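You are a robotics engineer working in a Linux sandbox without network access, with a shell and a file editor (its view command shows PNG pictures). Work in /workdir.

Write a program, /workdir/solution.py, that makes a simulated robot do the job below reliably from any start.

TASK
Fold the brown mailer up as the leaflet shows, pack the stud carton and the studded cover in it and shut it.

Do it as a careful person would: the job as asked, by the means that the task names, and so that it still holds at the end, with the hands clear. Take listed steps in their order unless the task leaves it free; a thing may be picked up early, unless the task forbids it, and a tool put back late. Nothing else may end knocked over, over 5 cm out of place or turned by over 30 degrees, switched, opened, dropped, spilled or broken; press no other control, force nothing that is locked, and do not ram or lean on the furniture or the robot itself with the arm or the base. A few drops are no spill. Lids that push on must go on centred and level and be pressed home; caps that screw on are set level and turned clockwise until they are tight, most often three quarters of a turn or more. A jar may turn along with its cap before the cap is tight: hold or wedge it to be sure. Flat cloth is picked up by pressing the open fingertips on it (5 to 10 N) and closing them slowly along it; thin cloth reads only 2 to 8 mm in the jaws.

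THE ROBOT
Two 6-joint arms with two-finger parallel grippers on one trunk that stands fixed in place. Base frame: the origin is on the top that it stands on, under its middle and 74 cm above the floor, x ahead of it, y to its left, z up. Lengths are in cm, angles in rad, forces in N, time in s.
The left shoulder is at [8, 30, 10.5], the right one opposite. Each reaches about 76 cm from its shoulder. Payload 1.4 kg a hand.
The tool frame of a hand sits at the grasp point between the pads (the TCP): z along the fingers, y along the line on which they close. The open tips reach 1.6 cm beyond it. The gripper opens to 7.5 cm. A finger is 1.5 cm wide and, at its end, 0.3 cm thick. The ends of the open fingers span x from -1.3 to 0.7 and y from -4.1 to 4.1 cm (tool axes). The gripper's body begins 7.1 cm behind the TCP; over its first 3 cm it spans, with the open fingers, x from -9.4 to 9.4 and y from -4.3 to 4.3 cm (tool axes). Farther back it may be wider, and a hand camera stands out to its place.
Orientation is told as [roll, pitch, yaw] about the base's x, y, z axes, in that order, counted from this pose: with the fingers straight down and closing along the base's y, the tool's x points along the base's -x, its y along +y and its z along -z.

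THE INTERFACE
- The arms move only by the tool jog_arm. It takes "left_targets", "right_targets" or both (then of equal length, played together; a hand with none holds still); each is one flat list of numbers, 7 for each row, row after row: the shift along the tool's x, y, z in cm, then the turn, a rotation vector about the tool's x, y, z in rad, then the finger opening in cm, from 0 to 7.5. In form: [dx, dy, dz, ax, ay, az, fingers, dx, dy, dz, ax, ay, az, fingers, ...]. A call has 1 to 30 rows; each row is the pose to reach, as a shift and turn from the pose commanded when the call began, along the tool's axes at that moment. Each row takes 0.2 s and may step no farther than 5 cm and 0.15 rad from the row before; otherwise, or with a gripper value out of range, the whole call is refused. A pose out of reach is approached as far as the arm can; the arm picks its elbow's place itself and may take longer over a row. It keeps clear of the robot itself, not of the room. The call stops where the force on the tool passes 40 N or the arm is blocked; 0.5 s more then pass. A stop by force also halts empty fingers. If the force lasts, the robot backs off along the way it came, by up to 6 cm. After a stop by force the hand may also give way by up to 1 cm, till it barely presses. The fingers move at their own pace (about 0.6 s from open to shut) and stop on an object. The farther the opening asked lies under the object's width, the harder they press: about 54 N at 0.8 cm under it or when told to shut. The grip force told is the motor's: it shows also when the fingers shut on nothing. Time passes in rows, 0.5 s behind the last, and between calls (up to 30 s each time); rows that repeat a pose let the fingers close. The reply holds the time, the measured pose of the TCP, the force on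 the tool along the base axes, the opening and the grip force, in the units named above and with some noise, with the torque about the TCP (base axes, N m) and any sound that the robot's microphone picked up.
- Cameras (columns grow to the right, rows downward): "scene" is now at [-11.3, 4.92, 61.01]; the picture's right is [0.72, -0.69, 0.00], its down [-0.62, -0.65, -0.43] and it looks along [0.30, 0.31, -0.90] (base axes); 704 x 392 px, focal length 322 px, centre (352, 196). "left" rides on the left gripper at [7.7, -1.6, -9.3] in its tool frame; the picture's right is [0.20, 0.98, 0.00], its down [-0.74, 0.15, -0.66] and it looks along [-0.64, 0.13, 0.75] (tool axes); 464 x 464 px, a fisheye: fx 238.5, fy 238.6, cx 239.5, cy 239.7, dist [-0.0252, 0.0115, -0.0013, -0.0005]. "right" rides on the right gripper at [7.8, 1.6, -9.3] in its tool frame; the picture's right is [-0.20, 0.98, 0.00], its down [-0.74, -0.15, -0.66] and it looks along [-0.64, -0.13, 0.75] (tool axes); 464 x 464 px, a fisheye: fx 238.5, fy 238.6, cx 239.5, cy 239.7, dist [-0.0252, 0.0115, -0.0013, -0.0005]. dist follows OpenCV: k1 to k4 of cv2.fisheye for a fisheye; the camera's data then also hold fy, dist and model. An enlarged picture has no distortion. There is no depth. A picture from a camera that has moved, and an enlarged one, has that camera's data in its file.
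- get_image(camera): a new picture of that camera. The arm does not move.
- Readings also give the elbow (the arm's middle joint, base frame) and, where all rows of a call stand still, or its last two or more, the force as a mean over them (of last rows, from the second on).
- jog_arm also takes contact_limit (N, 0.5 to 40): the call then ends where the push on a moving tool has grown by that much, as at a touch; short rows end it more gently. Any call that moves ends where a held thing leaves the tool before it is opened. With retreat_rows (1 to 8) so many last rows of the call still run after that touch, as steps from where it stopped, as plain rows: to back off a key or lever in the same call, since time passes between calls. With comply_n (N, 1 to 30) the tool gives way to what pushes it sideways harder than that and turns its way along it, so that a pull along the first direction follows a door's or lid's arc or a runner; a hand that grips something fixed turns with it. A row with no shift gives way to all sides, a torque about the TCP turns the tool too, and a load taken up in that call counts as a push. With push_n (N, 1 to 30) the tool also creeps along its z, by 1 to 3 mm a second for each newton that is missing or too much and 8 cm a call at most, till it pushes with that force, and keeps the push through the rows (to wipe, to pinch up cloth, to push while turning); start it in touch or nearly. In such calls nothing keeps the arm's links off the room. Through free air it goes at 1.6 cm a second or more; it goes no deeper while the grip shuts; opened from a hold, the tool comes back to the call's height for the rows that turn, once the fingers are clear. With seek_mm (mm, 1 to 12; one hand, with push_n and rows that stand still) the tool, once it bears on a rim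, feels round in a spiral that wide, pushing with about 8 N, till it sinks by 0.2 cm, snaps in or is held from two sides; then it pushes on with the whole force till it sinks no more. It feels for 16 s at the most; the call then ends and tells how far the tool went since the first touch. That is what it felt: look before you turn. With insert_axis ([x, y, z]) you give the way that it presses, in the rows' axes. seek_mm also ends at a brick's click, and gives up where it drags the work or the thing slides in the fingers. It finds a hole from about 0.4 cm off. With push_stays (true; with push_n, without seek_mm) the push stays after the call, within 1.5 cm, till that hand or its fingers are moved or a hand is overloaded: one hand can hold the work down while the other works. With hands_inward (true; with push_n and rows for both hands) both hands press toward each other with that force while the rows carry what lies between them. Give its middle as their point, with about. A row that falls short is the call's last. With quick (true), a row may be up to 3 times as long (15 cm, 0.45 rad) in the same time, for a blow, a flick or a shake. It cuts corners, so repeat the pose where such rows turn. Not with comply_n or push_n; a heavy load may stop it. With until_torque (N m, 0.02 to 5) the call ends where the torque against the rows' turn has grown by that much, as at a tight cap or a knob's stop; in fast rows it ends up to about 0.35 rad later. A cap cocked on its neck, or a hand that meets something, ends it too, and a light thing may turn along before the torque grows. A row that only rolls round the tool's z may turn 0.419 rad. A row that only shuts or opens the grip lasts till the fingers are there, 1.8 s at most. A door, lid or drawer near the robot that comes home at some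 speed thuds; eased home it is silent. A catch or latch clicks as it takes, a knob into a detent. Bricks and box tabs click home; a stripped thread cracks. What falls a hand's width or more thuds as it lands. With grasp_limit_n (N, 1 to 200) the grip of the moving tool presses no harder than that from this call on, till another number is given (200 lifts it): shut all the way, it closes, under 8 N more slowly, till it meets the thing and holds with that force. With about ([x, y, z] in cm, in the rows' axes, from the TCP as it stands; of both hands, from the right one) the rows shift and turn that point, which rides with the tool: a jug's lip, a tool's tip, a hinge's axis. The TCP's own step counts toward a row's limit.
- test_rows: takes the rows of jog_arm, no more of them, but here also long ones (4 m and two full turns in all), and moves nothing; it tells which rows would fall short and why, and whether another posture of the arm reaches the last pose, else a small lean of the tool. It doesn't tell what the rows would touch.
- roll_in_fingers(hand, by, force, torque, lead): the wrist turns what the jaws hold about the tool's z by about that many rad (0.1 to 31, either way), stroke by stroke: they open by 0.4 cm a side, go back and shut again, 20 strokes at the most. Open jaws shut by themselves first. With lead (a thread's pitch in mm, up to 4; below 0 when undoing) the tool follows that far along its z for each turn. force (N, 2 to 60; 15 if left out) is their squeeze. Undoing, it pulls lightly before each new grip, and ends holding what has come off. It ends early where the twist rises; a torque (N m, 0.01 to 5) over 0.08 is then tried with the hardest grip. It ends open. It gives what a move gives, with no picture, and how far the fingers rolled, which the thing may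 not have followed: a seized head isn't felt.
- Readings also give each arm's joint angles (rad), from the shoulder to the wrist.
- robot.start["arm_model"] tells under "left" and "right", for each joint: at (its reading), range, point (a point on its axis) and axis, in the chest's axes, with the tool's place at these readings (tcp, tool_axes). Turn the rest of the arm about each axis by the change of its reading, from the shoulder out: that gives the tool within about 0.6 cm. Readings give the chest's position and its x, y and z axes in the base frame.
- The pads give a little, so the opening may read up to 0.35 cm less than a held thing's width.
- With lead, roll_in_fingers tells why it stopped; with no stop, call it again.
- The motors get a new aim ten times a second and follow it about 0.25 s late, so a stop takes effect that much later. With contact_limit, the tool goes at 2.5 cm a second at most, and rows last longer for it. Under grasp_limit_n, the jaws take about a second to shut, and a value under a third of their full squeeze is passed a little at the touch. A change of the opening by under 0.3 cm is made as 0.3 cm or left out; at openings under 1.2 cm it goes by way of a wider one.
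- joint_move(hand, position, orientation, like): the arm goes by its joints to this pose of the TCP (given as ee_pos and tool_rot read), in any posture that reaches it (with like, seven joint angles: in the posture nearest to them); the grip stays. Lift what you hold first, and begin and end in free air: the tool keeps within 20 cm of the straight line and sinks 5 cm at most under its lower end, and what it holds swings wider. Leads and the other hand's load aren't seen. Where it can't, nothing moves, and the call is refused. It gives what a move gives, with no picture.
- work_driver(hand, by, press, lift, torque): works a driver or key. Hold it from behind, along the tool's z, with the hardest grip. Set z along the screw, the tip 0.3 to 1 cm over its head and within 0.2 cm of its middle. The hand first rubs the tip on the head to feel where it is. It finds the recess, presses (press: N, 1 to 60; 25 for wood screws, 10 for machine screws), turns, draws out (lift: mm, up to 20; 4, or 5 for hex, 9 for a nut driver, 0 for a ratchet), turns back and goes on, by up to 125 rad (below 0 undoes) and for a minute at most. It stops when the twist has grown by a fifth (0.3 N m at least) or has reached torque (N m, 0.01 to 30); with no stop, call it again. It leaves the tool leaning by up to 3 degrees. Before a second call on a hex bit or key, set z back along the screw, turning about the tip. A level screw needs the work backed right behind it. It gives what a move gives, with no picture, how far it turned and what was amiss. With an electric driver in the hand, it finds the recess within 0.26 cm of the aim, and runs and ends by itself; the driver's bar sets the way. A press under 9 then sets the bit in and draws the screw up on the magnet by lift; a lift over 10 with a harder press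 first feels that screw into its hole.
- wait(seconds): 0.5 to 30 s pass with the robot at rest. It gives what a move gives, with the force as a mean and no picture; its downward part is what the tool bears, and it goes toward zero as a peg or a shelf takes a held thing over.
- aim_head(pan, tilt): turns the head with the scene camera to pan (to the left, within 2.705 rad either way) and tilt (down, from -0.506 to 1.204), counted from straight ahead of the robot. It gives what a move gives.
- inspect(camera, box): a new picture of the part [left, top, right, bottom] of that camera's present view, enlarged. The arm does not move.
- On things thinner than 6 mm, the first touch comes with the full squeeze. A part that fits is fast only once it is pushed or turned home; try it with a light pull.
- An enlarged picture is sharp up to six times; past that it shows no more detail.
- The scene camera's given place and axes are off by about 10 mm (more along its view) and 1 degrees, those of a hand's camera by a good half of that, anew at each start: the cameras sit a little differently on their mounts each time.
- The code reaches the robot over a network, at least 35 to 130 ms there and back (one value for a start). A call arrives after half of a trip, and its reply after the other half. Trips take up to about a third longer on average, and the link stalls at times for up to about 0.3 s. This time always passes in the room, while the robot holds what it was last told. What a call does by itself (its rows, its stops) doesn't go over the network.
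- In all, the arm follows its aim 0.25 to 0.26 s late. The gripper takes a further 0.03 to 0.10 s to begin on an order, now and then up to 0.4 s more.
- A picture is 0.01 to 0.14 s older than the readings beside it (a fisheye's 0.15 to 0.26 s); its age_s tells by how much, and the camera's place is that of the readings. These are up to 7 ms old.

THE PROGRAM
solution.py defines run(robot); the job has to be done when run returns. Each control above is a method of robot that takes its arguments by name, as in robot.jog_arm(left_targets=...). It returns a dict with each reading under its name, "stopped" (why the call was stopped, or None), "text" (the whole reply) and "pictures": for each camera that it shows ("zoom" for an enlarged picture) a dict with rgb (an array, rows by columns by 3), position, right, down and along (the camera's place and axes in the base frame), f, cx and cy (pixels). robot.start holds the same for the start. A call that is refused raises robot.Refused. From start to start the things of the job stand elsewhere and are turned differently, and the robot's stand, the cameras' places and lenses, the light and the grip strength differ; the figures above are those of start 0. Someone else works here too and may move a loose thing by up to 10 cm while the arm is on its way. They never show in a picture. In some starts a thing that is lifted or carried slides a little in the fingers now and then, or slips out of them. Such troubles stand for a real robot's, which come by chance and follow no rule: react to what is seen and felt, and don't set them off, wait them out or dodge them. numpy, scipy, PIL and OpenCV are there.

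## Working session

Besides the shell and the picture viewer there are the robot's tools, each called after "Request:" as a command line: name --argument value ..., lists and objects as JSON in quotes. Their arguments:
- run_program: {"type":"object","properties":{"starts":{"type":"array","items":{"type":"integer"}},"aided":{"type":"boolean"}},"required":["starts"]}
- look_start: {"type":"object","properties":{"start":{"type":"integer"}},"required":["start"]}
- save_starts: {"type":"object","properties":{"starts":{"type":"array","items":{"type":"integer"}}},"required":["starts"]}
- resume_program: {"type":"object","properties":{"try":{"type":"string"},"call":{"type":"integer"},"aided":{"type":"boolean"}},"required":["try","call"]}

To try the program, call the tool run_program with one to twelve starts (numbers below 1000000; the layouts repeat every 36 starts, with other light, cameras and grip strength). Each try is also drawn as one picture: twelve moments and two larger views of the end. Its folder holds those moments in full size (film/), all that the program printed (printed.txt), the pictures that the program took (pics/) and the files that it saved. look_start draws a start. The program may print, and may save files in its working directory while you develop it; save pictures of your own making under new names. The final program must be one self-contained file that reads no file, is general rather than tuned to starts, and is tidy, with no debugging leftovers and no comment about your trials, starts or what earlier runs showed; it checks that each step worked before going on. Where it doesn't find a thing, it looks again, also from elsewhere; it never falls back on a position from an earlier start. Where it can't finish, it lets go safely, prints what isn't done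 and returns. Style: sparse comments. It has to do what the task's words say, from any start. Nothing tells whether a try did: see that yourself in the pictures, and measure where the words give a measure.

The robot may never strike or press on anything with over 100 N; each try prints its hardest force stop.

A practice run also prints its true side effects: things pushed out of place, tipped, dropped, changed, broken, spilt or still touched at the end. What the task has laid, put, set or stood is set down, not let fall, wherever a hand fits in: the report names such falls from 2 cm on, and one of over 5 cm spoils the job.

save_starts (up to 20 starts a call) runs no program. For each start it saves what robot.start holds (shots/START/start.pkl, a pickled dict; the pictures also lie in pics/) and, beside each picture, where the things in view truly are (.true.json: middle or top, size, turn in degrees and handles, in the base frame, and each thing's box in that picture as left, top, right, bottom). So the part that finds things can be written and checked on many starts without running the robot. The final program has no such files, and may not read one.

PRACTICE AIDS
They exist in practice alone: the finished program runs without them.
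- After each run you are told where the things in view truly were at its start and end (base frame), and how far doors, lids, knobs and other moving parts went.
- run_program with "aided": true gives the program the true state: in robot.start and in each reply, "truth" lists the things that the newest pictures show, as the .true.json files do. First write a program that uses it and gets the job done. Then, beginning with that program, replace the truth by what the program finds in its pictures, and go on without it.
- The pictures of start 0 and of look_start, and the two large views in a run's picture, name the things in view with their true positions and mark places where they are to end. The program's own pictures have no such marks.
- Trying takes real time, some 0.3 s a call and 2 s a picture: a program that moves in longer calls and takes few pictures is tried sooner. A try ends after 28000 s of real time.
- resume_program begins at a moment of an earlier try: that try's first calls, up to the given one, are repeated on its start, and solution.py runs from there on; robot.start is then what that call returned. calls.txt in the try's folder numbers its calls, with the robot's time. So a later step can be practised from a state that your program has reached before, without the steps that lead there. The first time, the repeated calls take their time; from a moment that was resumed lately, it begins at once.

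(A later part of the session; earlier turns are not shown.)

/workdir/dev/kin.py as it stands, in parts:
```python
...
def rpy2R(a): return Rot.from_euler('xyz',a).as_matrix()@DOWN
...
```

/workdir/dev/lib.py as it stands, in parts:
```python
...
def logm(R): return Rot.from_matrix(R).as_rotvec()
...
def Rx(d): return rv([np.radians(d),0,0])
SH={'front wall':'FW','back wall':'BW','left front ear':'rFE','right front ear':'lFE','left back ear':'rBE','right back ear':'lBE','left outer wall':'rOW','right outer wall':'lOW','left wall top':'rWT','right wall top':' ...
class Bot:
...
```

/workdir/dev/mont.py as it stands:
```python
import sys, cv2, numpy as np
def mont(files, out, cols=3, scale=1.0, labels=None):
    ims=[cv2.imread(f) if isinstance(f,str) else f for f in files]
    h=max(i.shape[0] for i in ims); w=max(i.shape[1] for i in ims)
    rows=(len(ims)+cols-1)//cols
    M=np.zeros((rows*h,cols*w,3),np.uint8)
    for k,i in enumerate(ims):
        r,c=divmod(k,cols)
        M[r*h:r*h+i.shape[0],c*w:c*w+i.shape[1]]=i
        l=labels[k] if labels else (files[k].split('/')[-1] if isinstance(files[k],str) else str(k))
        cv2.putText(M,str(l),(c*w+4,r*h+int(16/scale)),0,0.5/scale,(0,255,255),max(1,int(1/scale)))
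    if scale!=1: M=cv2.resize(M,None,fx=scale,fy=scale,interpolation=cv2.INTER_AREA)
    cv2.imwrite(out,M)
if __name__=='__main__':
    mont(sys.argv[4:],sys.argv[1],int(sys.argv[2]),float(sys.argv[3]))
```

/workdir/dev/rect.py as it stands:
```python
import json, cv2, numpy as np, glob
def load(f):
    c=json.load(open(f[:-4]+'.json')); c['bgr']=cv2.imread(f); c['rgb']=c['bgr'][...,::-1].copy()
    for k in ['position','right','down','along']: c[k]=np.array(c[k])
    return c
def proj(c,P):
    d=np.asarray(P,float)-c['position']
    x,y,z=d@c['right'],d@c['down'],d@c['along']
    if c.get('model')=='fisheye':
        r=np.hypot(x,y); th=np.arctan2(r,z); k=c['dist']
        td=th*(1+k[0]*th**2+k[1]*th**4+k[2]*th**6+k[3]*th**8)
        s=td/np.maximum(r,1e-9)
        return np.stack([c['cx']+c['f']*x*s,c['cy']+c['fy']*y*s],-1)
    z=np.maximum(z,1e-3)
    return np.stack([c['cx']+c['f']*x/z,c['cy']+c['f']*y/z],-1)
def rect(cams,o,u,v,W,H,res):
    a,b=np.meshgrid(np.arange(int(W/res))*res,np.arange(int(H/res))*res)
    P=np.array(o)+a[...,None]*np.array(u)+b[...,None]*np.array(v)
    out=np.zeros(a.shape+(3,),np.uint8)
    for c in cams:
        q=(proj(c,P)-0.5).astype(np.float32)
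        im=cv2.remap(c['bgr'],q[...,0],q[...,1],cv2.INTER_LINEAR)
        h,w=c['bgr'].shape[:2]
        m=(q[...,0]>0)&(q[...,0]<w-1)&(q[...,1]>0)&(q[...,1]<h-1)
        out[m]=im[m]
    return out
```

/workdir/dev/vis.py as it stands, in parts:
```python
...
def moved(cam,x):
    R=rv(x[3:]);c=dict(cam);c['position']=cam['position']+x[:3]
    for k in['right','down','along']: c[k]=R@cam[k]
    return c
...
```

```bash
cd /workdir; cat > dev/cal3.py <<'E'
import sys; sys.path.insert(0,'dev')
from vis import *
from mont import mont
D=pickle.load(open('dev/cal1.pkl','rb'))
def skew(a): return np.array([[0,-a[2],a[1]],[a[2],0,-a[0]],[-a[1],a[0],0]])
ims=[]
for st,(L,am) in D.items():
  raw,_,_=pickle.load(open(f'runs/016_start{st}/cal.pkl','rb'))
  for h in H:
    K=Kin(am[h]); S=[]
    for hh,c,r,x,n,res in L:
        if hh!=h or res>0.35 or n<100: continue
        q=np.array(r[h+'_joint angles'])[[0,1,3,4,5,6]]
        p=np.array(r[h+'_ee_pos']);R=rpy2R(r[h+'_tool_rot']);c=np.array(c['position'])
        pp,RR,P,A=K.fk(q,True)
        g=np.array([0,0,-1.])
        coms=[(1,(P[1]+P[2])/2,1.2),(2,(P[2]+P[3])/2,0.9),(3,P[4],0.45),(4,p+R@[-4.4,0,-17],0.4),(5,p+R@[-3,0,-9],0.8)]
        tau=np.array([sum(m*9.8*A[j]@np.cross(cm-P[j],g)/100 for k,cm,m in coms if k>=j) for j in range(6)])
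        S.append((q,tau,RR.T@(c-pp),c+x[:3],rv(x[3:])@RR))
    sig=np.r_[[.03]*6,[1]*3,[.015]*3,[.5]*3,[.01]*3,[.005]*6]
    def f(u):
        w=u*sig;o=[]
        for q,tau,cl,ct,Rt in S:
            p,R=K.fk(q+w[:6]+w[18:]*tau);B=rv(w[9:12]);p=B@(p-K.pt[0])+K.pt[0]+w[6:9];R=B@R
            o+=[(p+R@(cl+w[12:15])-ct)/.06,logm(R@rv(w[15:18])@Rt.T)/.002]
        return np.r_[np.concatenate(o),u]
    u=least_squares(f,np.zeros(24)).x;w=u*sig;e=f(u)[:-24].reshape(-1,6)
    print(st,h,'pos %.2f rot %.2f'%(np.sqrt((e[:,:3]**2).sum(1).mean())*.06,np.degrees(np.sqrt((e[:,3:]**2).sum(1).mean())*.002)),'dq',np.degrees(w[:6]).round(1),'bp',w[6:9],np.degrees(w[9:12]).round(1),'cam',w[12:15],np.degrees(w[15:18]).round(1),np.degrees(w[18:]).round(2))
    cs=[(c,r,cmd) for hh,c,r,cmd in raw if hh==h];c,r,_=cs[0]
    im=np.percentile([k[0]['rgb'] for k in cs],70,axis=0).astype(np.uint8)[...,::-1]
    p=np.array(r[h+'_ee_pos']);R=rpy2R(r[h+'_tool_rot'])
    for k in ['position','right','down','along']: c[k]=np.array(c[k])
    c2=moved(c,np.r_[R@w[12:15],R@w[15:18]])
    im=cv2.resize(im,None,fx=4,fy=4,interpolation=cv2.INTER_CUBIC)
    for y in(-1,1):
        Q=proj(c2,np.array([[.7,3.75*y,1.6],[-.4,3.75*y,1.6],[.7,4.05*y,1.6],[.7,3.75*y,0]])@R.T+p)*4
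        for q in Q: cv2.circle(im,(int(q[0]),int(q[1])),2,(0,0,255),-1)
        a,b=Q[0].astype(int);ims.append(im[b-70:b+90,a-80:a+80].copy())
    if st==0:
      qp=None
      for c,r,cmd in cs:
        q=np.array(r[h+'_joint angles'])[[0,1,3,4,5,6]];qc,_=K.ik(*cmd,q)
        if qp is not None:
            mid=K.ik((cmd[0]+cp[0])/2+[0,0,3],cp[1]@rv(logm(cp[1].T@cmd[1])/2),q)[0]
            print('   err',np.degrees(q-qc).round(1),'dir',np.degrees(qc-mid).round(0))
        qp=qc;cp=cmd
mont(ims,'viz/a.png',8,1)
E
python3 dev/cal3.py
```

```text
0 left pos 0.08 rot 0.19 dq [ 0.2  0.4 -0.4 -0.   0.7  2. ] bp [ 0.25  0.16 -0.1 ] [ 0.4 -1.3 -0. ] cam [ 0.01 -0.24 -0.56] [ 0.3  0.  -0.2] [0.   0.02 0.15 0.08 0.11 0.26]
   err [-0.2  0.8 -0.7  0.3 -0.3  0.5] dir [ 16. -17.  22. -15.   2. -19.]
   err [ 0.2 -0.  -0.3 -0.1  0.5 -0.5] dir [-1.  0.  8. -2. -2.  9.]
   err [ 0.1 -1.   1.3  0.   0.3  0.2] dir [-11.  15. -10.  -3.   0. -16.]
   err [-0.4 -0.6 -0.5  0.3 -0.7 -0.7] dir [ 5.  4.  3. -9.  9. 45.]
   err [ 0.3  0.7 -0.8  0.5  0.5  0.5] dir [ -3.  -1.  10. -11.  -2. -30.]
   err [-0.2  0.6 -1.2  1.1 -0.6 -0.3] dir [ 13. -11.  17. -11.   1.  29.]
   err [ 0.1  0.6 -0.6  0.1  0.2  0.2] dir [-22.  -5.   9.  -1.  -9. -50.]
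   err [ 0.1  0.3 -0.7  0.2  0.8 -0.8] dir [-18.  -2.   7.   4.  -8.  25.]
   err [-0.6  0.2 -1.1  0.8 -0.7 -0.5] dir [  8.  -1.  14. -22.   2.   2.]
   err [-0.1 -0.3  0.2  0.5  0.3  0.2] dir [12. 14. -8. -2. -1.  0.]
   err [-0.1  0.3 -0.8  0.6 -0.4  0.4] dir [ 15.  -8.  19. -18.  18. -16.]
   err [ 0.2  0.  -0.5  0.7  0.6 -0.3] dir [-35.  -9.  19.  -9. -25.  40.]
   err [-0.5 -0.2 -0.7  0.8 -0.7 -0. ] dir [ 22.  10.   2.  -6.  15. -50.]
   err [-0.   0.3 -0.5  0.5  0.1 -0.5] dir [-15.  -5.  12.  -7.  -4.  44.]
   err [ 0.1 -0.4  0.6  0.5  0.2 -0.7] dir [-4. 11. -3. -5. -9. 14.]
0 right pos 0.08 rot 0.19 dq [-0.1 -0.2 -0.2  1.9  0.5 -2.7] bp [ 1.08  0.39 -0.09] [-0.3 -0.7 -0. ] cam [ 0.18 -0.37  0.79] [-0.1  0.3 -0.2] [-0.    0.04  0.12  0.17  0.3   0.33]
   err [-0.8 -0.2 -0.7  0.5 -0.6 -0.1] dir [ 3.  2.  6. -8.  1. -4.]
   err [-0.2  0.8 -1.   0.8 -0.6  0.4] dir [ 14.  -7.  20. -16.  36. -59.]
   err [ 0.4  0.3 -0.7  0.5  0.7  0. ] dir [ -4.  -9.  10. -10. -14.  31.]
   err [-0.2 -0.1 -0.2  0.3 -0.1  0.3] dir [  9.   0.   6.  -2.  10. -12.]
   err [ 0.2 -0.  -0.5  0.5  0.5 -0.5] dir [-16.  -9.  23. -20. -15.  52.]
   err [ 0.1  0.5 -0.7  0.4 -0.3  0.5] dir [ 24.  -5.  15. -12.  23. -54.]
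   err [-0.   0.6 -0.5  0.3  0.3 -0.6] dir [-24. -10.  18. -11. -16.  52.]
   err [-0.1 -0.5  0.4 -0.1 -0.5  0.3] dir [  8.  17. -12.   3.  12. -31.]
   err [ 0.4  0.5 -0.5  0.2  0.7 -0.3] dir [-6. -5. 11. -2. -6. 34.]
   err [ 0.3  0.4 -0.8  0.7  0.9  0.1] dir [ -1.  -7.  20. -22. -16.   2.]
   err [-0.1 -0.  -0.8  0.5 -0.4  0.3] dir [ 13.   1.   7.  -6.  25. -17.]
   err [ 0.  -0.6 -0.3 -0.2  0.8  0.2] dir [-26.  11.   3.   5. -18. -14.]
   err [-0.4  0.4 -0.7  0.4 -0.6 -0.5] dir [ 19.  -8.  17. -24.  10.  29.]
   err [ 0.2  0.2 -0.1 -0.2 -0.4  0.6] dir [ -4.   2.  -1.   3.   9. -59.]
   err [ 0.  -1.1  0.7  0.1 -0.4 -0.2] dir [  8.  11.   2. -12.  12.   9.]
13 left pos 0.09 rot 0.20 dq [-0.3  0.1 -0.4  2.4 -1.5  3.3] bp [1.42 0.31 0.19] [ 0.4 -0.6  0.1] cam [ 0.26 -0.2  -0.16] [ 0.6 -0.4 -0.3] [-0.    0.02  0.27 -0.05  0.12  0.09]
13 right pos 0.07 rot 0.21 dq [-0.9 -0.2 -0.3  1.1 -3.6  0.1] bp [ 0.44 -0.5  -0.2 ] [-0.6 -0.7 -0.2] cam [ 0.04 -0.01  0.3 ] [0.5 0.4 0. ] [0.   0.04 0.08 0.19 0.2  0.24]
25 left pos 0.10 rot 0.18 dq [-0.2 -0.1  0.  -1.9 -0.8  1.1] bp [-0.63  0.18  0.09] [ 0.2 -0.8  0. ] cam [ 0.6  -0.18 -0.47] [-0.1  0.4 -0.1] [-0.    0.03  0.11  0.08  0.24  0.1 ]
25 right pos 0.06 rot 0.18 dq [-0.2  0.  -0.5  1.   0.   2.1] bp [ 0.34  0.06 -0.05] [-0.5 -0.9 -0.1] cam [-0.59 -0.01  0.09] [ 0.  -0.   0.2] [0.   0.06 0.12 0.26 0.11 0.19]
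49 left pos 0.08 rot 0.19 dq [-0.3 -0.  -0.6  2.7 -1.5  3.6] bp [1.37 0.41 0.12] [ 0.4 -0.6  0.1] cam [ 0.4  -0.3  -0.04] [-0.6  0.4 -0.3] [-0.    0.03  0.27  0.01  0.06  0.09]
49 right pos 0.07 rot 0.20 dq [-0.9 -0.2 -0.5  1.  -3.6  0.7] bp [ 0.39 -0.44 -0.03] [-0.7 -0.7 -0.2] cam [0.34 0.77 0.08] [-0.1 -0.3 -0.1] [0.   0.05 0.1  0.23 0.21 0.17]
```

View /workdir/viz/a.png

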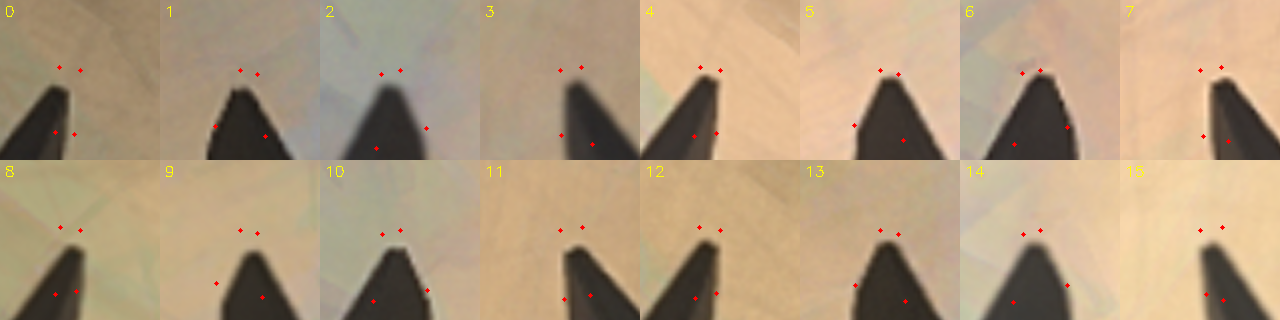

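```bash
cd /workdir; python3 - <<'E'
import pickle,numpy as np,json,glob
s=pickle.load(open('shots/0/start.pkl','rb'))
print(s.keys()); print(s['arm_model']['left']); print({k:v for k,v in s['pictures']['left'].items() if k!='rgb'});print({k:v for k,v in s['pictures']['scene'].items() if k!='rgb'})
D,T,am=pickle.load(open('runs/016_start0/cal.pkl','rb'))
for k in ['brown mailer','lWG','lIW','lFE','tuck flap','stud carton']: print(T[k])
print(T.keys())
for i in range(36):
    t={}
    for f in glob.glob(f'shots/{i}/pics/*.true.json'):
        d=json.load(open(f)); d=d if isinstance(d,list) else d.get('things',d)
        for x in d: t[x['name']]=x
    print(i,*[(np.round(t[n]['centre'][:2]).astype(int).tolist(),round(t[n]['yaw'])) if n in t else None for n in ['brown mailer','stud carton','studded cover']],[n for n in t if not n.startswith(('brown','stud','goal'))])
E
```

```text
dict_keys(['stopped', 'text', 'time', 'left_ee_pos', 'left_tool_rot', 'left_ft_force', 'left_moment', 'left_opening', 'left_finger_force', 'left_joint angles', 'left_elbow', 'right_ee_pos', 'right_tool_rot', 'right_ft_force', 'right_moment', 'right_opening', 'right_finger_force', 'right_joint angles', 'right_elbow', 'chest position', 'chest axes', 'head pan, tilt', 'pictures', 'arm_model'])
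{'at': [0.0082, 0.43546, 0.0, 1.28404, 1.431, 1.56172, 0.01012], 'range': [[-2.58309, 3.01942], [-1.53589, 2.05949], [0.0, 0.0], [0.03491, 3.05433], [-1.53589, 1.53589], [0.03491, 3.10669], [-2.05949, 2.05949]], 'point': [[6.0, 30.0, -4.09], [8.0, 29.98, 0.0], [8.0, 29.98, 0.0], [19.14, 29.89, 23.94], [44.25, 29.68, 26.24], [48.14, 29.65, 18.81], [44.16, 29.65, 15.31]], 'axis': [[0.0, 0.0, -1.0], [0.0082, 1.0, 0.0], [0.0, 0.0, 0.0], [0.0082, 1.0, 0.0], [0.0082, 1.0, 0.0], [0.9999, -0.0082, -0.009], [0.009, 0.0091, 0.9999]], 'slides': [False, False, False, False, False, False, False], 'tcp': [39.64, 29.53, 2.25], 'tool_axes': [[-1.0, -0.0019, 0.0091], [-0.002, 1.0, -0.009], [-0.009, -0.0091, -0.9999]]}
{'position': array([31.95, 27.89, 22.28]), 'right': array([-0.2057,  0.9786, -0.0076]), 'down': array([0.7447, 0.1615, 0.6476]), 'along': array([ 0.635 ,  0.1275, -0.762 ]), 'f': 238.5, 'cx': 239.5, 'cy': 239.7, 'fy': 238.6, 'dist': array([-0.0252,  0.0115, -0.0013, -0.0005]), 'model': 'fisheye', 'age_s': 0.231}
{'position': array([-11.3 ,   4.92,  61.01]), 'right': array([ 0.7233, -0.6905,  0.    ]), 'down': array([-0.6223, -0.6519, -0.4332]), 'along': array([ 0.2991,  0.3134, -0.9013]), 'f': 322.3, 'cx': 352.0, 'cy': 196.0, 'age_s': 0.016}
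{'name': 'brown mailer', 'centre': [20.1, 1.5, 0.2], 'size': [21.6, 12.3, 0.3], 'yaw': 77.0, 'tilt': 0, 'foot_top_z': [0.0, 0.3]}
{'name': 'brown mailer right lid wing', 'centre': [4.9, 17.3, 0.2], 'handles': [[4.1, 19.7, 0.2]], 'moves': 'turns', 'axis': [0.97, -0.22, 0.0], 'pivot': [4.6, 15.0, 0.2], 'now': 0.0, 'shut_open': [90.0, 0.0]}
{'name': 'brown mailer right inner wall', 'centre': [24.7, 21.6, 0.2], 'handles': [[25.2, 23.8, 0.2]], 'moves': 'turns', 'axis': [0.97, -0.22, 0.0], 'pivot': [24.0, 18.7, 0.2], 'now': 0.0, 'shut_open': [90.0, 0.0]}
{'name': 'brown mailer right front ear', 'centre': [31.9, 12.4, 0.2], 'handles': [[32.0, 14.6, 0.2]], 'moves': 'turns', 'axis': [0.97, -0.22, 0.0], 'pivot': [31.5, 9.7, 0.2], 'now': -0.0, 'shut_open': [90.0, 0.0]}
{'name': 'brown mailer tuck flap', 'centre': [-6.2, 7.6, 0.2], 'handles': [[-8.0, 8.0, 0.2]], 'moves': 'turns', 'axis': [0.22, 0.97, 0.0], 'pivot': [-3.5, 7.0, 0.2], 'now': -0.0, 'shut_open': [90.0, 0.0]}
{'name': 'stud carton', 'centre': [19.0, 47.0, 1.0], 'size': [8.5, 5.0, 2.0], 'yaw': 67.0, 'tilt': 0, 'foot_top_z': [0.0, 2.0]}
dict_keys(['brown mailer', 'stud carton', 'inside', 'studded cover', 'lIW', 'lFE', 'lWT', 'rFE', 'lOW', 'rIW', 'rWT', 'lBE', 'rOW', 'FW', 'lWG', 'rBE', 'BW', 'LID', 'tuck flap', 'rWG'])
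0 ([20, 2], 77) ([19, 47], 67) ([2, 53], -77) []
1 ([22, -21], 79) ([30, 9], -151) ([23, 30], 40) []
2 ([26, -18], 121) ([22, 22], -54) ([28, 9], -57) []
3 ([24, -16], 67) ([19, 36], 60) ([22, 14], 98) []
4 ([23, 9], 63) ([27, 38], -33) ([10, 48], 165) []
5 ([27, -17], 60) ([22, 13], -66) ([34, 16], -45) []
6 ([28, -24], 91) ([7, 10], -171) ([19, 19], 89) []
7 ([24, -25], 126) ([22, 25], -105) ([10, 10], 144) []
8 ([27, 20], 83) ([5, 58], 126) ([10, 47], -170) []
9 ([19, -11], -158) ([27, 32], -154) ([16, 13], 127) []
10 ([17, 3], 125) ([26, 35], -15) ([19, 45], -97) []
11 ([21, -22], 105) ([30, 4], -123) ([14, 15], 114) []
12 ([28, 10], 94) ([18, 71], 103) ([22, 43], -146) ['leaflet']
13 ([22, 1], 79) ([9, 61], -2) ([19, 37], -129) []
14 ([34, -28], 125) ([19, 11], -136) ([28, -2], -30) []
15 ([30, -30], 101) ([19, 23], -130) ([35, 13], -165) []
16 ([26, -26], 73) ([16, 17], -74) ([27, 13], -78) []
17 ([34, -29], 98) ([31, 12], -49) ([27, 24], 31) []
18 ([27, -19], 60) ([36, 32], -72) ([22, 21], -74) []
19 ([22, 20], 104) ([25, 51], 153) ([7, 62], 128) []
20 ([22, -16], 58) ([30, 27], 173) ([16, 19], -136) []
21 ([28, 21], 64) ([6, 66], 6) ([30, 55], 9) []
22 ([25, -23], 114) ([27, 26], 107) ([14, 10], 82) []
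23 ([24, 22], 123) ([28, 61], -171) ([3, 64], 138) []
24 ([23, -37], 115) ([23, 6], -138) ([0, -18], 25) []
25 ([21, 2], 63) ([24, 33], -125) ([-1, 46], 129) []
26 ([26, -22], 127) ([26, 30], 88) ([15, 20], 20) []
27 ([25, -16], 67) ([34, 16], 52) ([11, 14], -47) []
28 ([25, -32], 78) ([16, 15], 56) ([25, 1], 128) []
29 ([25, -26], 101) ([31, 15], -111) ([28, 30], -13) []
30 ([24, 22], 72) ([11, 60], 43) ([35, 64], -11) []
31 ([22, 10], 119) ([11, 49], -80) ([27, 45], -156) []
32 ([24, 22], 62) ([17, 57], -139) ([2, 56], -2) []
33 ([26, -24], 65) ([12, -1], -62) ([19, 13], 156) []
34 ([26, -32], 97) ([22, 20], 139) ([10, -11], -130) []
35 ([20, 11], 74) ([12, 67], -95) ([17, 44], -65) []
```

```bash
mkdir -p /workdir/src /workdir/states; cd /workdir; cat > src/10_core.py <<'E'
"""Folds the roll-end mailer, packs the carton and the cover in it and shuts it."""
import cv2
import numpy as np
from scipy.optimize import least_squares
from scipy.spatial.transform import Rotation

UP = np.array([0.0, 0.0, 1.0])
DOWN = np.diag([-1.0, 1.0, -1.0])
TIP = np.array([0.15, 0.0, 1.6])  # fingertips in the tool frame; all poses below are of this point
JOINTS = [0, 1, 3, 4, 5, 6]
FRICTION_LAG = np.radians([0.25, 0.45, 0.6, 0.3, 0.45, 0.4])
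OPEN = 7.5


class Failed(Exception):
    pass


def turn(vector):
    return Rotation.from_rotvec(vector).as_matrix()


def turn_of(matrix):
    return Rotation.from_matrix(matrix).as_rotvec()


def rx(deg):
    return turn([np.radians(deg), 0, 0])


def ry(deg):
    return turn([0, np.radians(deg), 0])


def rz(deg):
    return turn([0, 0, np.radians(deg)])


def sin(deg):
    return np.sin(np.radians(deg))


def cos(deg):
    return np.cos(np.radians(deg))


def bearing(v):
    return np.degrees(np.arctan2(v[1], v[0]))


def wrap(deg, period=360):
    return (deg + period / 2) % period - period / 2


def norm(v):
    return np.linalg.norm(v, axis=-1)


def unit(v):
    v = np.asarray(v, float)
    return v / (norm(v)[..., None] + 1e-12)


def vec(*values):
    return np.array(values, float)


class Arm:
    """Kinematics of one arm. `fit` holds joint offsets, base error and camera mount error."""

    PRIOR = np.r_[0.01, 0.01, 0.015, [0.035] * 3, 0.7, 0.7, 0.3, [0.012] * 3, [0.5] * 3, [0.008] * 3]

    def __init__(self, name, start):
        model, chest = start["arm_model"][name], np.array(start["chest position"])
        self.name = name
        self.side = 1 if name == "left" else -1
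        self.zero = np.array(model["at"])[JOINTS]
        self.limits = np.array(model["range"])[JOINTS].T + [[0.02], [-0.02]]
        self.points = np.array(model["point"])[JOINTS] + chest
        self.axes = unit(np.array(model["axis"])[JOINTS])
        self.R0 = turn(turn_of(np.array(model["tool_axes"]).T))
        self.p0 = np.array(model["tcp"]) + chest + self.R0 @ TIP
        self.base = self.points[0] * [1, 1, 0]
        self.fit = np.zeros(18)
        self.opening = OPEN
        self.sync(start)

    def angles(self, reply):
        return np.array(reply[self.name + "_joint angles"])[JOINTS]

    def reading(self, reply):
        R = Rotation.from_euler("xyz", reply[self.name + "_tool_rot"]).as_matrix() @ DOWN
        return np.array(reply[self.name + "_ee_pos"]) + R @ TIP, R

    def sync(self, reply):
        self.q = self.angles(reply)
        self.lead = np.zeros(6)
        self.commanded = self.reading(reply)

    def chain(self, q):
        R, t, points, axes = np.eye(3), np.zeros(3), [], []
        for point, axis, step in zip(self.points, self.axes, turn(self.axes * (q - self.zero)[:, None])):
            points.append(R @ point + t)
            axes.append(R @ axis)
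            R = R @ step
            t = points[-1] - R @ point
        return R @ self.p0 + t, R @ self.R0, np.array(points), np.array(axes)

    def pose(self, q=None):
        p, R, _, _ = self.chain((self.q if q is None else q) + self.fit[:6])
        lean = turn(self.fit[9:12])
        return lean @ (p - self.base) + self.base + self.fit[6:9], lean @ R

    def solve(self, p, R, q=None):
        """Joint readings at which the fingertips truly have this pose, and the miss in cm."""
        lean = turn(self.fit[9:12]).T
        p, R = lean @ (p - self.base - self.fit[6:9]) + self.base, lean @ R
        if q is None:
            q = vec(-np.radians(bearing(p - self.base)), 0.4, 1.5, 1.0, 1.57, 0)
        for _ in range(40):
            at, At, points, axes = self.chain(q + self.fit[:6])
            miss = np.r_[p - at, 20 * turn_of(R @ At.T)]
            if norm(miss) < 0.01:
                break
            J = np.vstack([np.cross(axes, at - points).T, 20 * axes.T])
            step = J.T @ np.linalg.solve(J @ J.T + np.eye(6), miss)
            q = np.clip(q + step * min(1, 0.5 / np.abs(step).max()), *self.limits)
        return q, norm(miss)

    def line(self, q, goal, count):
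        """Joint rows along the straight line from q to the goal pose."""
        p, R = self.pose(q)
        swing, rows = turn_of(R.T @ goal[1]), []
        for f in np.arange(1, count + 1) / count:
            q, miss = self.solve(p + f * (goal[0] - p), R @ turn(f * swing), q)
            if miss > 1.5:
                raise Failed(f"the {self.name} arm cannot reach {np.round(goal[0], 1)}")
            rows.append(q)
        return rows

    def targets(self, rows):
        """jog_arm numbers for these rows; each joint is led by what friction makes it lag."""
        p0, R0 = self.commanded
        numbers = []
        for q, opening in rows:
            self.lead = np.clip(self.lead + 2 * (q - self.q), -FRICTION_LAG, FRICTION_LAG)
            self.q, self.opening = q, float(np.clip(opening, 0, OPEN))
            self.commanded = p, R = self.chain(q + self.lead)[:2]
            numbers += [*(R0.T @ (p - R @ TIP - p0) + TIP), *turn_of(R0.T @ R), self.opening]
        return [round(float(x), 5) for x in numbers]


class Rig:
    """Both arms and the cameras, in one calibrated frame."""

    HEAD_PRIOR = np.r_[1.5, 0.7, 0.7, [0.015] * 3]

    def __init__(self, robot):
        self.robot = robot
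        self.last = robot.start
        self.left, self.right = self.arms = Arm("left", robot.start), Arm("right", robot.start)
        self.head_fit = np.zeros(6)

    def call(self, control, **arguments):
        self.last = getattr(self.robot, control)(**arguments)
        return self.last

    def where(self, arm):
        return arm.pose(arm.angles(self.last))

    def gap(self, arm):
        return self.last[arm.name + "_opening"]

    def play(self, rows, hold=0, **options):
        """Plays {arm: [(joints, opening), ...]}; False if the robot stopped early."""
        total = max(len(r) for r in rows.values()) + hold
        rows = {arm: r + r[-1:] * (total - len(r)) for arm, r in rows.items()}
        for i in range(0, total, 30):
            targets = {arm.name + "_targets": arm.targets(r[i:i + 30]) for arm, r in rows.items()}
            if self.call("jog_arm", **targets, **options)["stopped"]:
                for arm in rows:
                    arm.sync(self.last)
                return False
        return True

    def go(self, ways, step=1.5, hold=0, **options):
        """Moves {arm: [(place, axes, opening), ...]} on straight lines, the arms in step."""
        rows = {arm: [(arm.q, arm.opening)] for arm in ways}
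        for i in range(max(len(way) for way in ways.values())):
            goals = {arm: way[min(i, len(way) - 1)] for arm, way in ways.items()}
            count = 1
            for arm, goal in goals.items():
                p, R = arm.pose(rows[arm][-1][0])
                count = max(count, norm(goal[0] - p) / step, abs(goal[2] - rows[arm][-1][1]) / (2 * step),
                            norm(turn_of(R.T @ goal[1])) / min(0.1, 0.08 * step))
            count = int(np.ceil(count - 0.01))
            for arm, goal in goals.items():
                q, opening = rows[arm][-1]
                rows[arm] += zip(arm.line(q, goal, count), np.linspace(opening, goal[2], count + 1)[1:])
        return self.play({arm: r[1:] for arm, r in rows.items()}, hold, **options)

    def swing(self, goals):
        """Moves {arm: (place, axes, opening)} through free air by the joints."""
        rows = {}
        for arm, (p, R, opening) in goals.items():
            q, miss = arm.solve(p, R)
            if miss > 1.5:
                raise Failed(f"the {arm.name} arm cannot reach {np.round(p, 1)}")
            poses = [arm.pose(x) for x in np.linspace(arm.q, q, 9)]
            count = max(max(norm(a[0] - b[0]) / 3.5, norm(turn_of(a[1].T @ b[1])) / 0.1)
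                        for a, b in zip(poses, poses[1:]))
            rows[arm] = [(x, opening) for x in np.linspace(arm.q, q, int(8 * count) + 2)[1:]]
        return self.play(rows)

    def shifted(self, arm, by, opening=None):
        p, R = arm.pose()
        return p + by, R, arm.opening if opening is None else opening

    def aim(self, point):
        offset = point - vec(-10, 0, 61)
        tilt = np.arctan2(-offset[2], norm(offset[:2]))
        self.call("aim_head", pan=float(np.radians(bearing(offset))), tilt=float(min(tilt, 1.2)))

    def picture(self, camera="scene", box=None):
        if box is None:
            data = self.call("get_image", camera=camera)["pictures"][camera]
        else:
            data = self.call("inspect", camera=camera, box=[int(b) for b in box])["pictures"]["zoom"]
        view = View(data, camera, {k: v for k, v in self.last.items() if k != "pictures"})
        view.p, view.R = self.camera_pose(view)
        return view

    def camera_pose(self, view):
        p, R = view.told
        if view.camera == "scene":
            pan, tilt = np.degrees(view.reply["head pan, tilt"])
            head = rz(pan) @ ry(tilt)
            return p + head @ self.head_fit[:3], turn(head @ self.head_fit[3:]) @ R
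        arm = getattr(self, view.camera)
        read_p, read_R = arm.reading(view.reply)
        true_p, true_R = arm.pose(arm.angles(view.reply))
        return (true_p + true_R @ (read_R.T @ (p - read_p) + arm.fit[12:15]),
                true_R @ turn(arm.fit[15:]) @ read_R.T @ R)


E
cat > src/20_vision.py <<'E'
class View:
    """A picture with its camera; the columns of R are right, down and along."""

    def __init__(self, data, camera, reply):
        self.camera, self.reply = camera, reply
        self.rgb = np.asarray(data["rgb"])
        self.told = np.array(data["position"]), turn(turn_of(np.c_[data["right"], data["down"], data["along"]]))
        self.p, self.R = self.told
        self.f = vec(data["f"], data.get("fy", data["f"]))
        self.centre = vec(data["cx"], data["cy"])
        self.dist = np.array(data["dist"]) if data.get("model") == "fisheye" else None
        colour = self.rgb.astype(np.float32) + 4
        self.light = colour.mean(2)
        warmth = np.log(colour[..., 0] / colour[..., 2])
        grey = (self.light > 70) & (self.light < 245) & (np.abs(warmth) < 0.25)
        self.warmth = warmth - (np.median(warmth[grey]) if grey.sum() > 500 else 0)
        self.card = np.clip(self.warmth / 0.4, 0, 1) * np.clip((self.light - 40) / 60, 0, 1)

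    def project(self, points, nudge=np.zeros(6)):
        local = (points - self.p - nudge[:3]) @ turn(nudge[3:]) @ self.R
        if self.dist is None:
            scale = 1 / np.maximum(local[..., 2], 1e-3)
        else:
            radius = norm(local[..., :2])
            angle = np.arctan2(radius, local[..., 2])
            scale = angle * np.polyval(np.r_[self.dist[::-1], 1], angle ** 2) / np.maximum(radius, 1e-9)
        return self.centre + self.f * local[..., :2] * scale[..., None]

    def sees(self, pixels, margin=1):
        return np.all((pixels > margin) & (pixels < np.array(self.rgb.shape[1::-1]) - margin), -1)


def sample(image, pixels):
    grid = np.clip(pixels - 0.5, -9, 9999).astype(np.float32)
    return cv2.remap(image, grid[..., 0], grid[..., 1], cv2.INTER_LINEAR)


# Half of the blank's outline: X from the floor's middle toward the lid, Y sideways.
OUTLINE = np.array([
    (-12.28, 1.05), (-12.28, 10.52), (-12.05, 10.52), (-11.8, 13.74), (-10.46, 16.24), (-6.88, 16.24),
    (-6.48, 15.85), (-6.24, 16.0), (-6.24, 16.94), (-5.9, 16.94), (-5.67, 23.5), (-4.5, 23.5), (-4.3, 23.8),
    (-2.3, 23.8), (-2.1, 23.5), (2.1, 23.5), (2.3, 23.8), (4.3, 23.8), (4.5, 23.5), (5.67, 23.5), (5.9, 16.94),
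    (6.24, 16.94), (6.24, 16.0), (6.48, 15.85), (6.88, 16.24), (10.46, 16.24), (11.8, 13.74), (12.0, 10.7),
    (12.4, 10.6), (12.75, 10.67), (13.35, 11.8), (14.25, 12.7), (15.9, 13.85), (17.65, 14.85), (21.8, 14.85),
    (23.62, 9.7), (24.26, 9.7), (24.4, 9.22), (27.5, 9.22), (28.6, 8.93), (29.4, 8.12), (29.7, 7.0), (29.7, 0)])
BLANK = np.vstack([OUTLINE, OUTLINE[::-1] * [1, -1]])
THICK = 0.3


def rim_points(polygon, spacing=0.6):
    """Points along the longer sides of a clockwise polygon, with their outward normals."""
    points, normals = [], []
    for a, b in zip(polygon, polygon[1:]):
        count, along = int(norm(b - a) / spacing), unit(b - a)
        points += [a + (b - a) * (i + 0.5) / count for i in range(count)]
        normals += [(-along[1], along[0])] * count
    return np.array(points), np.array(normals)


def placed(points, place):
    """Points of a thing's own frame in the base frame; place is x, y and yaw in degrees."""
    return np.asarray(points, float) @ rz(place[2]).T + vec(place[0], place[1], 0)


def lifted(points, z=0.0):
    return np.c_[points, np.full(len(points), z)]


def find_blank(views):
    """Rough place of the flat blank by matching its shape in a plan view, and the match's quality."""
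    xs, ys = np.arange(-40, 90.0), np.arange(-95, 95.0)
    ground = np.dstack([*np.meshgrid(xs, ys), np.full((len(ys), len(xs)), THICK)])
    votes = np.zeros(ground.shape[:2], np.float32)
    for view in views:
        pixels = view.project(ground)
        votes += (sample(view.light, pixels) > 70) * np.sign(sample(view.card, pixels) - 0.5)
    votes = np.clip(votes, -0.5, 1)
    best = 0, None
    for yaw in range(0, 360, 3):
        shape = np.zeros((71, 71), np.uint8)
        corners = placed(lifted(BLANK), (35, 35, yaw))[:, :2]
        cv2.fillPoly(shape, [np.int32(corners * 16)], 1, shift=4)
        pattern = 2 * np.float32(shape) - cv2.dilate(shape, np.ones((7, 7), np.uint8))
        _, score, _, (i, j) = cv2.minMaxLoc(cv2.matchTemplate(votes, pattern / shape.sum(), cv2.TM_CCORR))
        if score > best[0]:
            best = score, vec(xs[i + 35], ys[j + 35], yaw)
    return best


def card_edges(view, points, normals, nudge, reach):
    """Where the card ends in the picture, searched across each given piece of its edge."""
    pixels = view.project(points, nudge)
    along = unit(view.project(points + 0.05 * np.cross(normals, UP), nudge) - pixels)
    across = along[:, ::-1] * [1, -1]
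    across *= np.sign(((view.project(points + 0.05 * normals, nudge) - pixels) * across).sum(1))[:, None]
    steps = np.arange(-reach - 3, reach + 3.01, 0.5)
    lines = pixels[:, None] + steps[:, None] * across[:, None]
    drop = cv2.filter2D(sample(view.card, lines), -1, np.float32([[1, 1, 1, 1, 0, -1, -1, -1, -1]]) / 4)[:, 6:-6]
    steps = steps[6:-6]
    score = drop * (sample(view.light, lines)[:, 12:] > 65) * (1 - 0.3 * np.abs(steps) / reach)
    rows, i = np.arange(len(points)), score.argmax(1)
    good = (score[rows, i] > 0.45) & (i > 0) & (i < len(steps) - 1)
    i = np.clip(i, 1, len(steps) - 2)
    a, b, c = drop[rows, i - 1], drop[rows, i], drop[rows, i + 1]
    offset = steps[i] + 0.5 * np.clip(0.5 * (a - c) / np.minimum(a - 2 * b + c, -1e-6), -1, 1)
    return pixels + offset[:, None] * across, across, good


def sight_blank(view, place, reaches=(30, 20, 10, 5, 3, 3)):
    """The camera's pose in the flat blank's frame, with a weight matrix; None if it shows too little."""
    points, normals = rim_points(BLANK)
    points, normals = placed(lifted(points, THICK), place), lifted(normals) @ rz(place[2]).T
    points[:, 2] -= 0.6 * THICK * (((view.p - points) * normals).sum(1) > 0)
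    nudge = np.zeros(6)
    for reach in reaches:
        found, across, good = card_edges(view, points, normals, nudge, reach)
        if good.sum() < 60:
            return None

        def misses(x):
            return np.r_[((view.project(points[good], x) - found[good]) * across[good]).sum(1),
                         x * np.repeat([0.1, 1], 3) * reach]

        fit = least_squares(misses, nudge, loss="cauchy", f_scale=max(0.5, reach / 6))
        nudge = fit.x
    if np.median(np.abs(fit.fun)) > 0.5:
        return None
    back = rz(-place[2])
    spread = np.linalg.inv(fit.jac.T @ fit.jac) + np.diag(np.repeat([0.04, 0.0015], 3) ** 2)
    weight = np.linalg.inv(np.linalg.cholesky(spread)) @ np.kron(np.eye(2), back.T)
    return back @ (view.p + nudge[:3] - vec(*place[:2], 0)), back @ turn(nudge[3:]) @ view.R, weight


E
cat > src/40_job.py <<'E'
def upright(heading, lean=0.0, toward=0.0):
    """Fingers down with the camera looking along `heading`, the wrist leaning `lean` degrees `toward` a bearing."""
    return turn(np.radians(lean) * vec(-sin(toward), cos(toward), 0)) @ rz(heading) @ DOWN


class Job(Rig):
    def __init__(self, robot):
        super().__init__(robot)
        self.places = []     # where the flat blank has lain
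        self.sightings = []  # (view, index into places, camera pose on the blank)
        self.box = None

    def rest_pose(self, arm):
        return vec(30, 42 * arm.side, 13), upright(0), OPEN

    def note_blank(self, view):
        sighting = sight_blank(view, self.places[-1])
        if sighting:
            self.sightings.append((view, len(self.places) - 1, sighting))
        return sighting is not None

    def calibrate(self):
        """Fits the arms, the cameras and the blank's places to all sightings of the flat blank."""
        prior = np.r_[Arm.PRIOR, Arm.PRIOR, self.HEAD_PRIOR]

        def misses(x):
            self.left.fit, self.right.fit, self.head_fit = np.split(x[:42] * prior, [18, 36])
            self.places = list(x[42:].reshape(-1, 3).copy())
            out = [x[:42]]
            for view, index, (p, R, weight) in self.sightings:
                place = self.places[index]
                at, At = self.camera_pose(view)
                back = rz(-place[2])
                out.append(weight @ np.r_[back @ (at - vec(*place[:2], 0)) - p, turn_of(back @ At @ R.T)])
            return np.concatenate(out)

        guess = np.r_[np.r_[self.left.fit, self.right.fit, self.head_fit] / prior, np.ravel(self.places)]
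        self.res = misses(least_squares(misses, guess, loss="soft_l1", f_scale=2, ftol=1e-3, max_nfev=12).x)
        self.box = self.places[-1]

    def locate_blank(self):
        """Finds the flat blank with the head camera, near its last place first."""
        spots = [vec(20, 25, 0), vec(20, -25, 0), vec(30, 0, 0), vec(15, 55, 0), vec(15, -55, 0)]
        if self.box is not None:
            spots.insert(0, placed((6, 0, 0), self.box))
        views = []
        for spot in spots:
            self.aim(spot)
            views.append(self.picture())
            score, place = find_blank(views)
            self.log("blank", score, place)
            if score > 0.6:
                self.places.append(place)
                if sum(self.note_blank(view) for view in views):
                    return self.calibrate()
                self.places.pop()
        raise Failed("the flat mailer was not found")


E
cat > dev/h.py <<'E'
import sys,glob,pickle,hashlib,os,time,traceback,importlib
sys.path.insert(0,'/workdir/dev')
_src=''.join(open(f).read() for f in sorted(glob.glob('/workdir/src/*.py')))
if not os.path.exists('/workdir/dev/sol.py') or open('/workdir/dev/sol.py').read()!=_src:
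    open(f'/workdir/dev/sol.{os.getpid()}','w').write(_src); os.replace(f'/workdir/dev/sol.{os.getpid()}','/workdir/dev/sol.py')
sys.dont_write_bytecode=True; importlib.invalidate_caches()
import sol
from sol import *
np.set_printoptions(precision=2,suppress=True,linewidth=200)
SH={'front wall':'FW','back wall':'BW','left front ear':'lFE','right front ear':'rFE','left back ear':'lBE','right back ear':'rBE','left outer wall':'lOW','right outer wall':'rOW','left wall top':'lWT','right wall top':'rWT','left inner wall':'lIW','right inner wall':'rIW','lid':'LID','left lid wing':'lWG','right lid wing':'rWG','tuck flap':'FLAP','brown mailer':'box'}
def key(r): return hashlib.md5(repr([r['time'],list(r['left_joint angles']),list(r['right_joint angles'])]).encode()).hexdigest()[:12]
def _gs(s):
    return {k:v for k,v in s.__dict__.items() if not (isinstance(v,np.ndarray) and v.size>5000)}
View.__getstate__=_gs
class Dev(Job):
    def __init__(s,robot,state=None):
        if 'arm_model' in robot.start and robot.start['time']<0.5:
            super().__init__(robot); s.n=0; s.T={}; s.truth(robot.start)
        else:
            f=f'/workdir/states/{key(robot.start)}.pkl'
            if state or not os.path.exists(f):
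                st=os.getcwd().split('start')[-1]
                c=[(abs(float(g.split('_')[-1][:-4])-robot.start['time']),-os.path.getmtime(g),g) for g in glob.glob(f'/workdir/states/s{st}_*.pkl')]
                f=min(c)[2]; print('nearest state',f,robot.start['time'])
            s.__dict__.update(pickle.load(open(f,'rb'))); s.robot=robot; s.last=robot.start
    def truth(s,r):
        for t in r.get('truth') or []:
            n=t['name'].replace('brown mailer ',''); s.T[SH.get(n,n)]=t
    def call(s,c,**a):
        s.n+=1; r=super().call(c,**a); s.truth(r)
        if r['stopped']: print(f'   [{s.n}] STOP',r['stopped'])
        return r
    def log(s,*a): print(f'[{s.n}]',*a)
    def mark(s,tag):
        d={k:v for k,v in s.__dict__.items() if k not in('robot','last')}
        f=f'/workdir/states/{key(s.last)}.pkl'; pickle.dump(d,open(f,'wb'))
        g=f"/workdir/states/s{os.getcwd().split('start')[-1]}_{s.last['time']}.pkl"
        if os.path.lexists(g): os.remove(g)
        os.symlink(f,g)
        s.show('MARK '+tag+' t=%.0f'%s.last['time'])
    def tbox(s):
        m=s.T['box']; return vec(*m['centre'][:2],wrap(m['yaw']+90))
    def show(s,tag=''):
        if 'box' not in s.T: return s.log(tag)
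        m=s.T['box']
        s.log(tag,'box',s.tbox(),f"tilt {m['tilt']}" if m.get('tilt') else '',' '.join(f"{k}={s.T[k]['now']:.0f}" for k in SH.values() if k in s.T and abs(s.T[k].get('now',0))>=1.5))
    def rep(s,a):
        p,R=s.where(a); c,C=a.pose()
        print(f'     {a.name[0]} p',p,'dp',p-c,'dR',np.degrees(turn_of(R@C.T)).round(1),'F',s.last[a.name+'_ft_force'],'op',s.gap(a))
    def snap(s,P=None,half=14,tag=None):
        if not hasattr(s,'cam') or s.cam[0]!=list(s.last['head pan, tilt']): s.cam=list(s.last['head pan, tilt']),s.picture()
        v=s.cam[1]; P=placed((0,0,3),s.box) if P is None else np.array(P,float)
        q=v.project(P); k=v.f[0]/((P-v.p)@v.R[:,2])*half
        z=s.picture(box=[max(0,q[0]-k*1.5),max(0,q[1]-k),min(704,q[0]+k*1.5),min(392,q[1]+k)]); s.save(z,tag); return z
    def save(s,v,tag=None):
        cv2.imwrite(f'v{s.n:03d}{tag or ""}.png',(v.rgb if isinstance(v,View) else v)[...,::-1])
def dev(f):
    def run(robot):
        sys.stdout=open('log.txt','w',buffering=1); j=Dev(robot)
        try: f(j)
        except Exception: print(traceback.format_exc()[-900:])
    return run
E
cat > dev/last.sh <<'E'
cd /workdir; n=$(ls runs | sort -V | tail -1 | cut -d_ -f1)
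for d in runs/${n}_*; do echo "== $d"; tail -n ${T:-70} $d/log.txt | cut -c1-260; done
f=$(ls runs/${n}_*/v*.png 2>/dev/null); [ -n "$f" ] && python3 dev/mont.py viz/a.png ${1:-3} ${2:-0.6} $f; true
E
cat > solution.py <<'E'
import sys; sys.path.insert(0,'/workdir/dev')
from h import *
@dev
def run(j):
    j.swing({a:j.rest_pose(a) for a in j.arms})
    for a in j.arms: j.rep(a)
    t=time.process_time(); j.locate_blank(); j.show(); print(j.box,j.head_fit,time.process_time()-t)
    a=j.left
    j.swing({a:(vec(25,15,10),upright(-60),OPEN)}); j.rep(a)
    p,R=a.commanded
    r=j.call('joint_move',hand='left',position=[float(x) for x in p-R@TIP],orientation=[float(x) for x in Rotation.from_matrix(R@DOWN).as_euler('xyz')]); j.rep(a); print(r['text'][:300])
    for d in ([3,0,0],[-3,0,0],[0,3,0],[0,-3,0],[0,0,-3],[0,0,3],[.5,0,0],[-.5,0,0],[0,0,-.5],[0,0,.5]):
        j.go({a:[j.shifted(a,vec(*d))]}); j.rep(a)
E
```

```text
(no output)
```

Request:
run_program --starts '[0]' --aided true

```text
start 0: the program ran to its end; ended at 3 s after 3 calls; force stops 0; side effects: none; picture: runs/017_start0/film.png
truly, at the start (base frame, cm): brown mailer middle [20.1, 1.5, 0.2], turned 77.0 degrees; stud carton middle [19.0, 47.0, 1.0], turned 67.0 degrees; brown mailer inside top [19.7, 1.6, 0.3], turned 77.0 degrees; studded cover middle [1.9, 53.4, 0.9], turned -77.0 degrees; brown mailer right inner wall middle [24.7, 21.6, 0.2], turned to 0.0 degrees (shut 90.0, open 0.0); brown mailer right front ear middle [31.9, 12.4, 0.2], turned to -0.0 degrees (shut 90.0, open 0.0); brown mailer right wall top middle [24.0, 18.4, 0.2], turned to 0.0 degrees (shut 90.0, open 0.0); brown mailer left front ear middle [26.0, -13.4, 0.2], turned to -0.0 degrees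 (shut 90.0, open 0.0); brown mailer right outer wall middle [23.2, 15.1, 0.2], turned to 0.0 degrees (shut 90.0, open 0.0); brown mailer left inner wall middle [15.5, -18.6, 0.2], turned to 0.0 degrees (shut 90.0, open 0.0); brown mailer left wall top middle [16.2, -15.3, 0.2], turned to 0.0 degrees (shut 90.0, open 0.0); brown mailer right back ear middle [14.2, 16.5, 0.2], turned to 0.0 degrees (shut 90.0, open 0.0); brown mailer left outer wall middle [17.0, -12.0, 0.2], turned to 0.0 degrees (shut 90.0, open 0.0); brown mailer front wall middle [29.0, -0.5, 0.2], turned to 0.0 degrees (shut 90.0, open 0.0); brown mailer right lid wing middle [4.9, 17.3, 0.2], turned to 0.0 degrees (shut 90.0, open 0.0); brown mailer left back ear middle [8.3, -9.3, 0.2], turned to 0.0 degrees (shut 90.0, open 0.0)
truly, at the end (base frame, cm): brown mailer middle [20.1, 1.5, 0.2], turned 77.0 degrees; stud carton middle [19.0, 47.0, 1.0], turned 67.0 degrees; brown mailer inside top [19.7, 1.6, 0.3], turned 77.0 degrees; studded cover middle [1.9, 53.4, 0.9], turned -77.0 degrees; brown mailer right inner wall middle [24.7, 21.6, 0.2], turned to 0.0 degrees (shut 90.0, open 0.0); brown mailer right wall top middle [24.0, 18.4, 0.2], turned to 0.0 degrees (shut 90.0, open 0.0); brown mailer left inner wall middle [15.5, -18.6, 0.2], turned to 0.0 degrees (shut 90.0, open 0.0); brown mailer right outer wall middle [23.2, 15.1, 0.2], turned to 0.0 degrees (shut 90.0, open 0.0); brown mailer left front ear middle [26.0, -13.4, 0.2], turned to -0.0 degrees (shut 90.0, open 0.0); brown mailer right front ear middle [31.9, 12.4, 0.2], turned to -0.0 degrees (shut 90.0, open 0.0); brown mailer left wall top middle [16.2, -15.3, 0.2], turned to 0.0 degrees (shut 90.0, open 0.0); brown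 mailer right back ear middle [14.2, 16.5, 0.2], turned to 0.0 degrees (shut 90.0, open 0.0); brown mailer left outer wall middle [17.0, -12.0, 0.2], turned to 0.0 degrees (shut 90.0, open 0.0); brown mailer right lid wing middle [4.9, 17.3, 0.2], turned to 0.0 degrees (shut 90.0, open 0.0); brown mailer left back ear middle [8.3, -9.3, 0.2], turned to 0.0 degrees (shut 90.0, open 0.0); brown mailer front wall middle [29.0, -0.5, 0.2], turned to 0.0 degrees (shut 90.0, open 0.0)
truly, parts that move: brown mailer right inner wall turns from 90 (shut) to 0 (open) degrees: 0 at the start, 0 to 0 on the way, 0 at the end; brown mailer right front ear turns from 90 (shut) to 0 (open) degrees: -0 at the start, -0 to -0 on the way, -0 at the end; brown mailer right wall top turns from 90 (shut) to 0 (open) degrees: 0 at the start, 0 to 0 on the way, 0 at the end; brown mailer left front ear turns from 90 (shut) to 0 (open) degrees: -0 at the start, -0 to -0 on the way, -0 at the end; brown mailer right outer wall turns from 90 (shut) to 0 (open) degrees: 0 at the start, 0 to 0 on the way, 0 at the end; brown mailer left inner wall turns from 90 (shut) to 0 (open) degrees: 0 at the start, 0 to 0 on the way, 0 at the end; brown mailer left wall top turns from 90 (shut) to 0 (open) degrees: 0 at the start, 0 to 0 on the way, 0 at the end; brown mailer right back ear turns from 90 (shut) to 0 (open) degrees: 0 at the start, 0 to 0 on the way, 0 at the end
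```

```bash
sh /workdir/dev/last.sh
```

```text
== runs/017_start0
     l p [30.07 42.18 12.73] dp [ 0.07  0.18 -0.27] dR [ 0.2  0.4 -0. ] F [3.5, 1.2, 2.4] op 7.49
     r p [ 30.08 -41.96  12.92] dp [ 0.08  0.04 -0.08] dR [ 0.   0.3 -0. ] F [3.8, -1.0, 1.8] op 7.49
Traceback (most recent call last):
  File "/workdir/dev/h.py", line 60, in run
    try: f(j)
         ~^^^
  File "solution.py", line 7, in run
    t=time.process_time(); j.locate_blank(); j.show(); print(j.box,j.head_fit,time.process_time()-t)
                           ~~~~~~~~~~~~~~^^
  File "/workdir/dev/sol.py", line 427, in locate_blank
    views.append(self.picture())
                 ~~~~~~~~~~~~^^
  File "/workdir/dev/sol.py", line 230, in picture
    view.p, view.R = self.camera_pose(view)
                     ~~~~~~~~~~~~~~~~^^^^^^
  File "/workdir/dev/sol.py", line 236, in camera_pose
    pan, tilt = np.degrees(view.reply["head pan, tilt"])
                           ~~~~~~~~~~^^^^^^^^^^^^^^^^^^
KeyError: 'head pan, tilt'
```

```bash
cd /workdir; python3 - <<'E'
s=open('src/10_core.py').read()
s=s.replace('''        self.last = getattr(self.robot, control)(**arguments)
        return self.last
''','''        reply = getattr(self.robot, control)(**arguments)
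        self.last = {**self.last, **reply, "pictures": None}
        return reply
''').replace('''{k: v for k, v in self.last.items() if k != "pictures"}''','self.last')
open('src/10_core.py','w').write(s)
E
```

```text
(no output)
```

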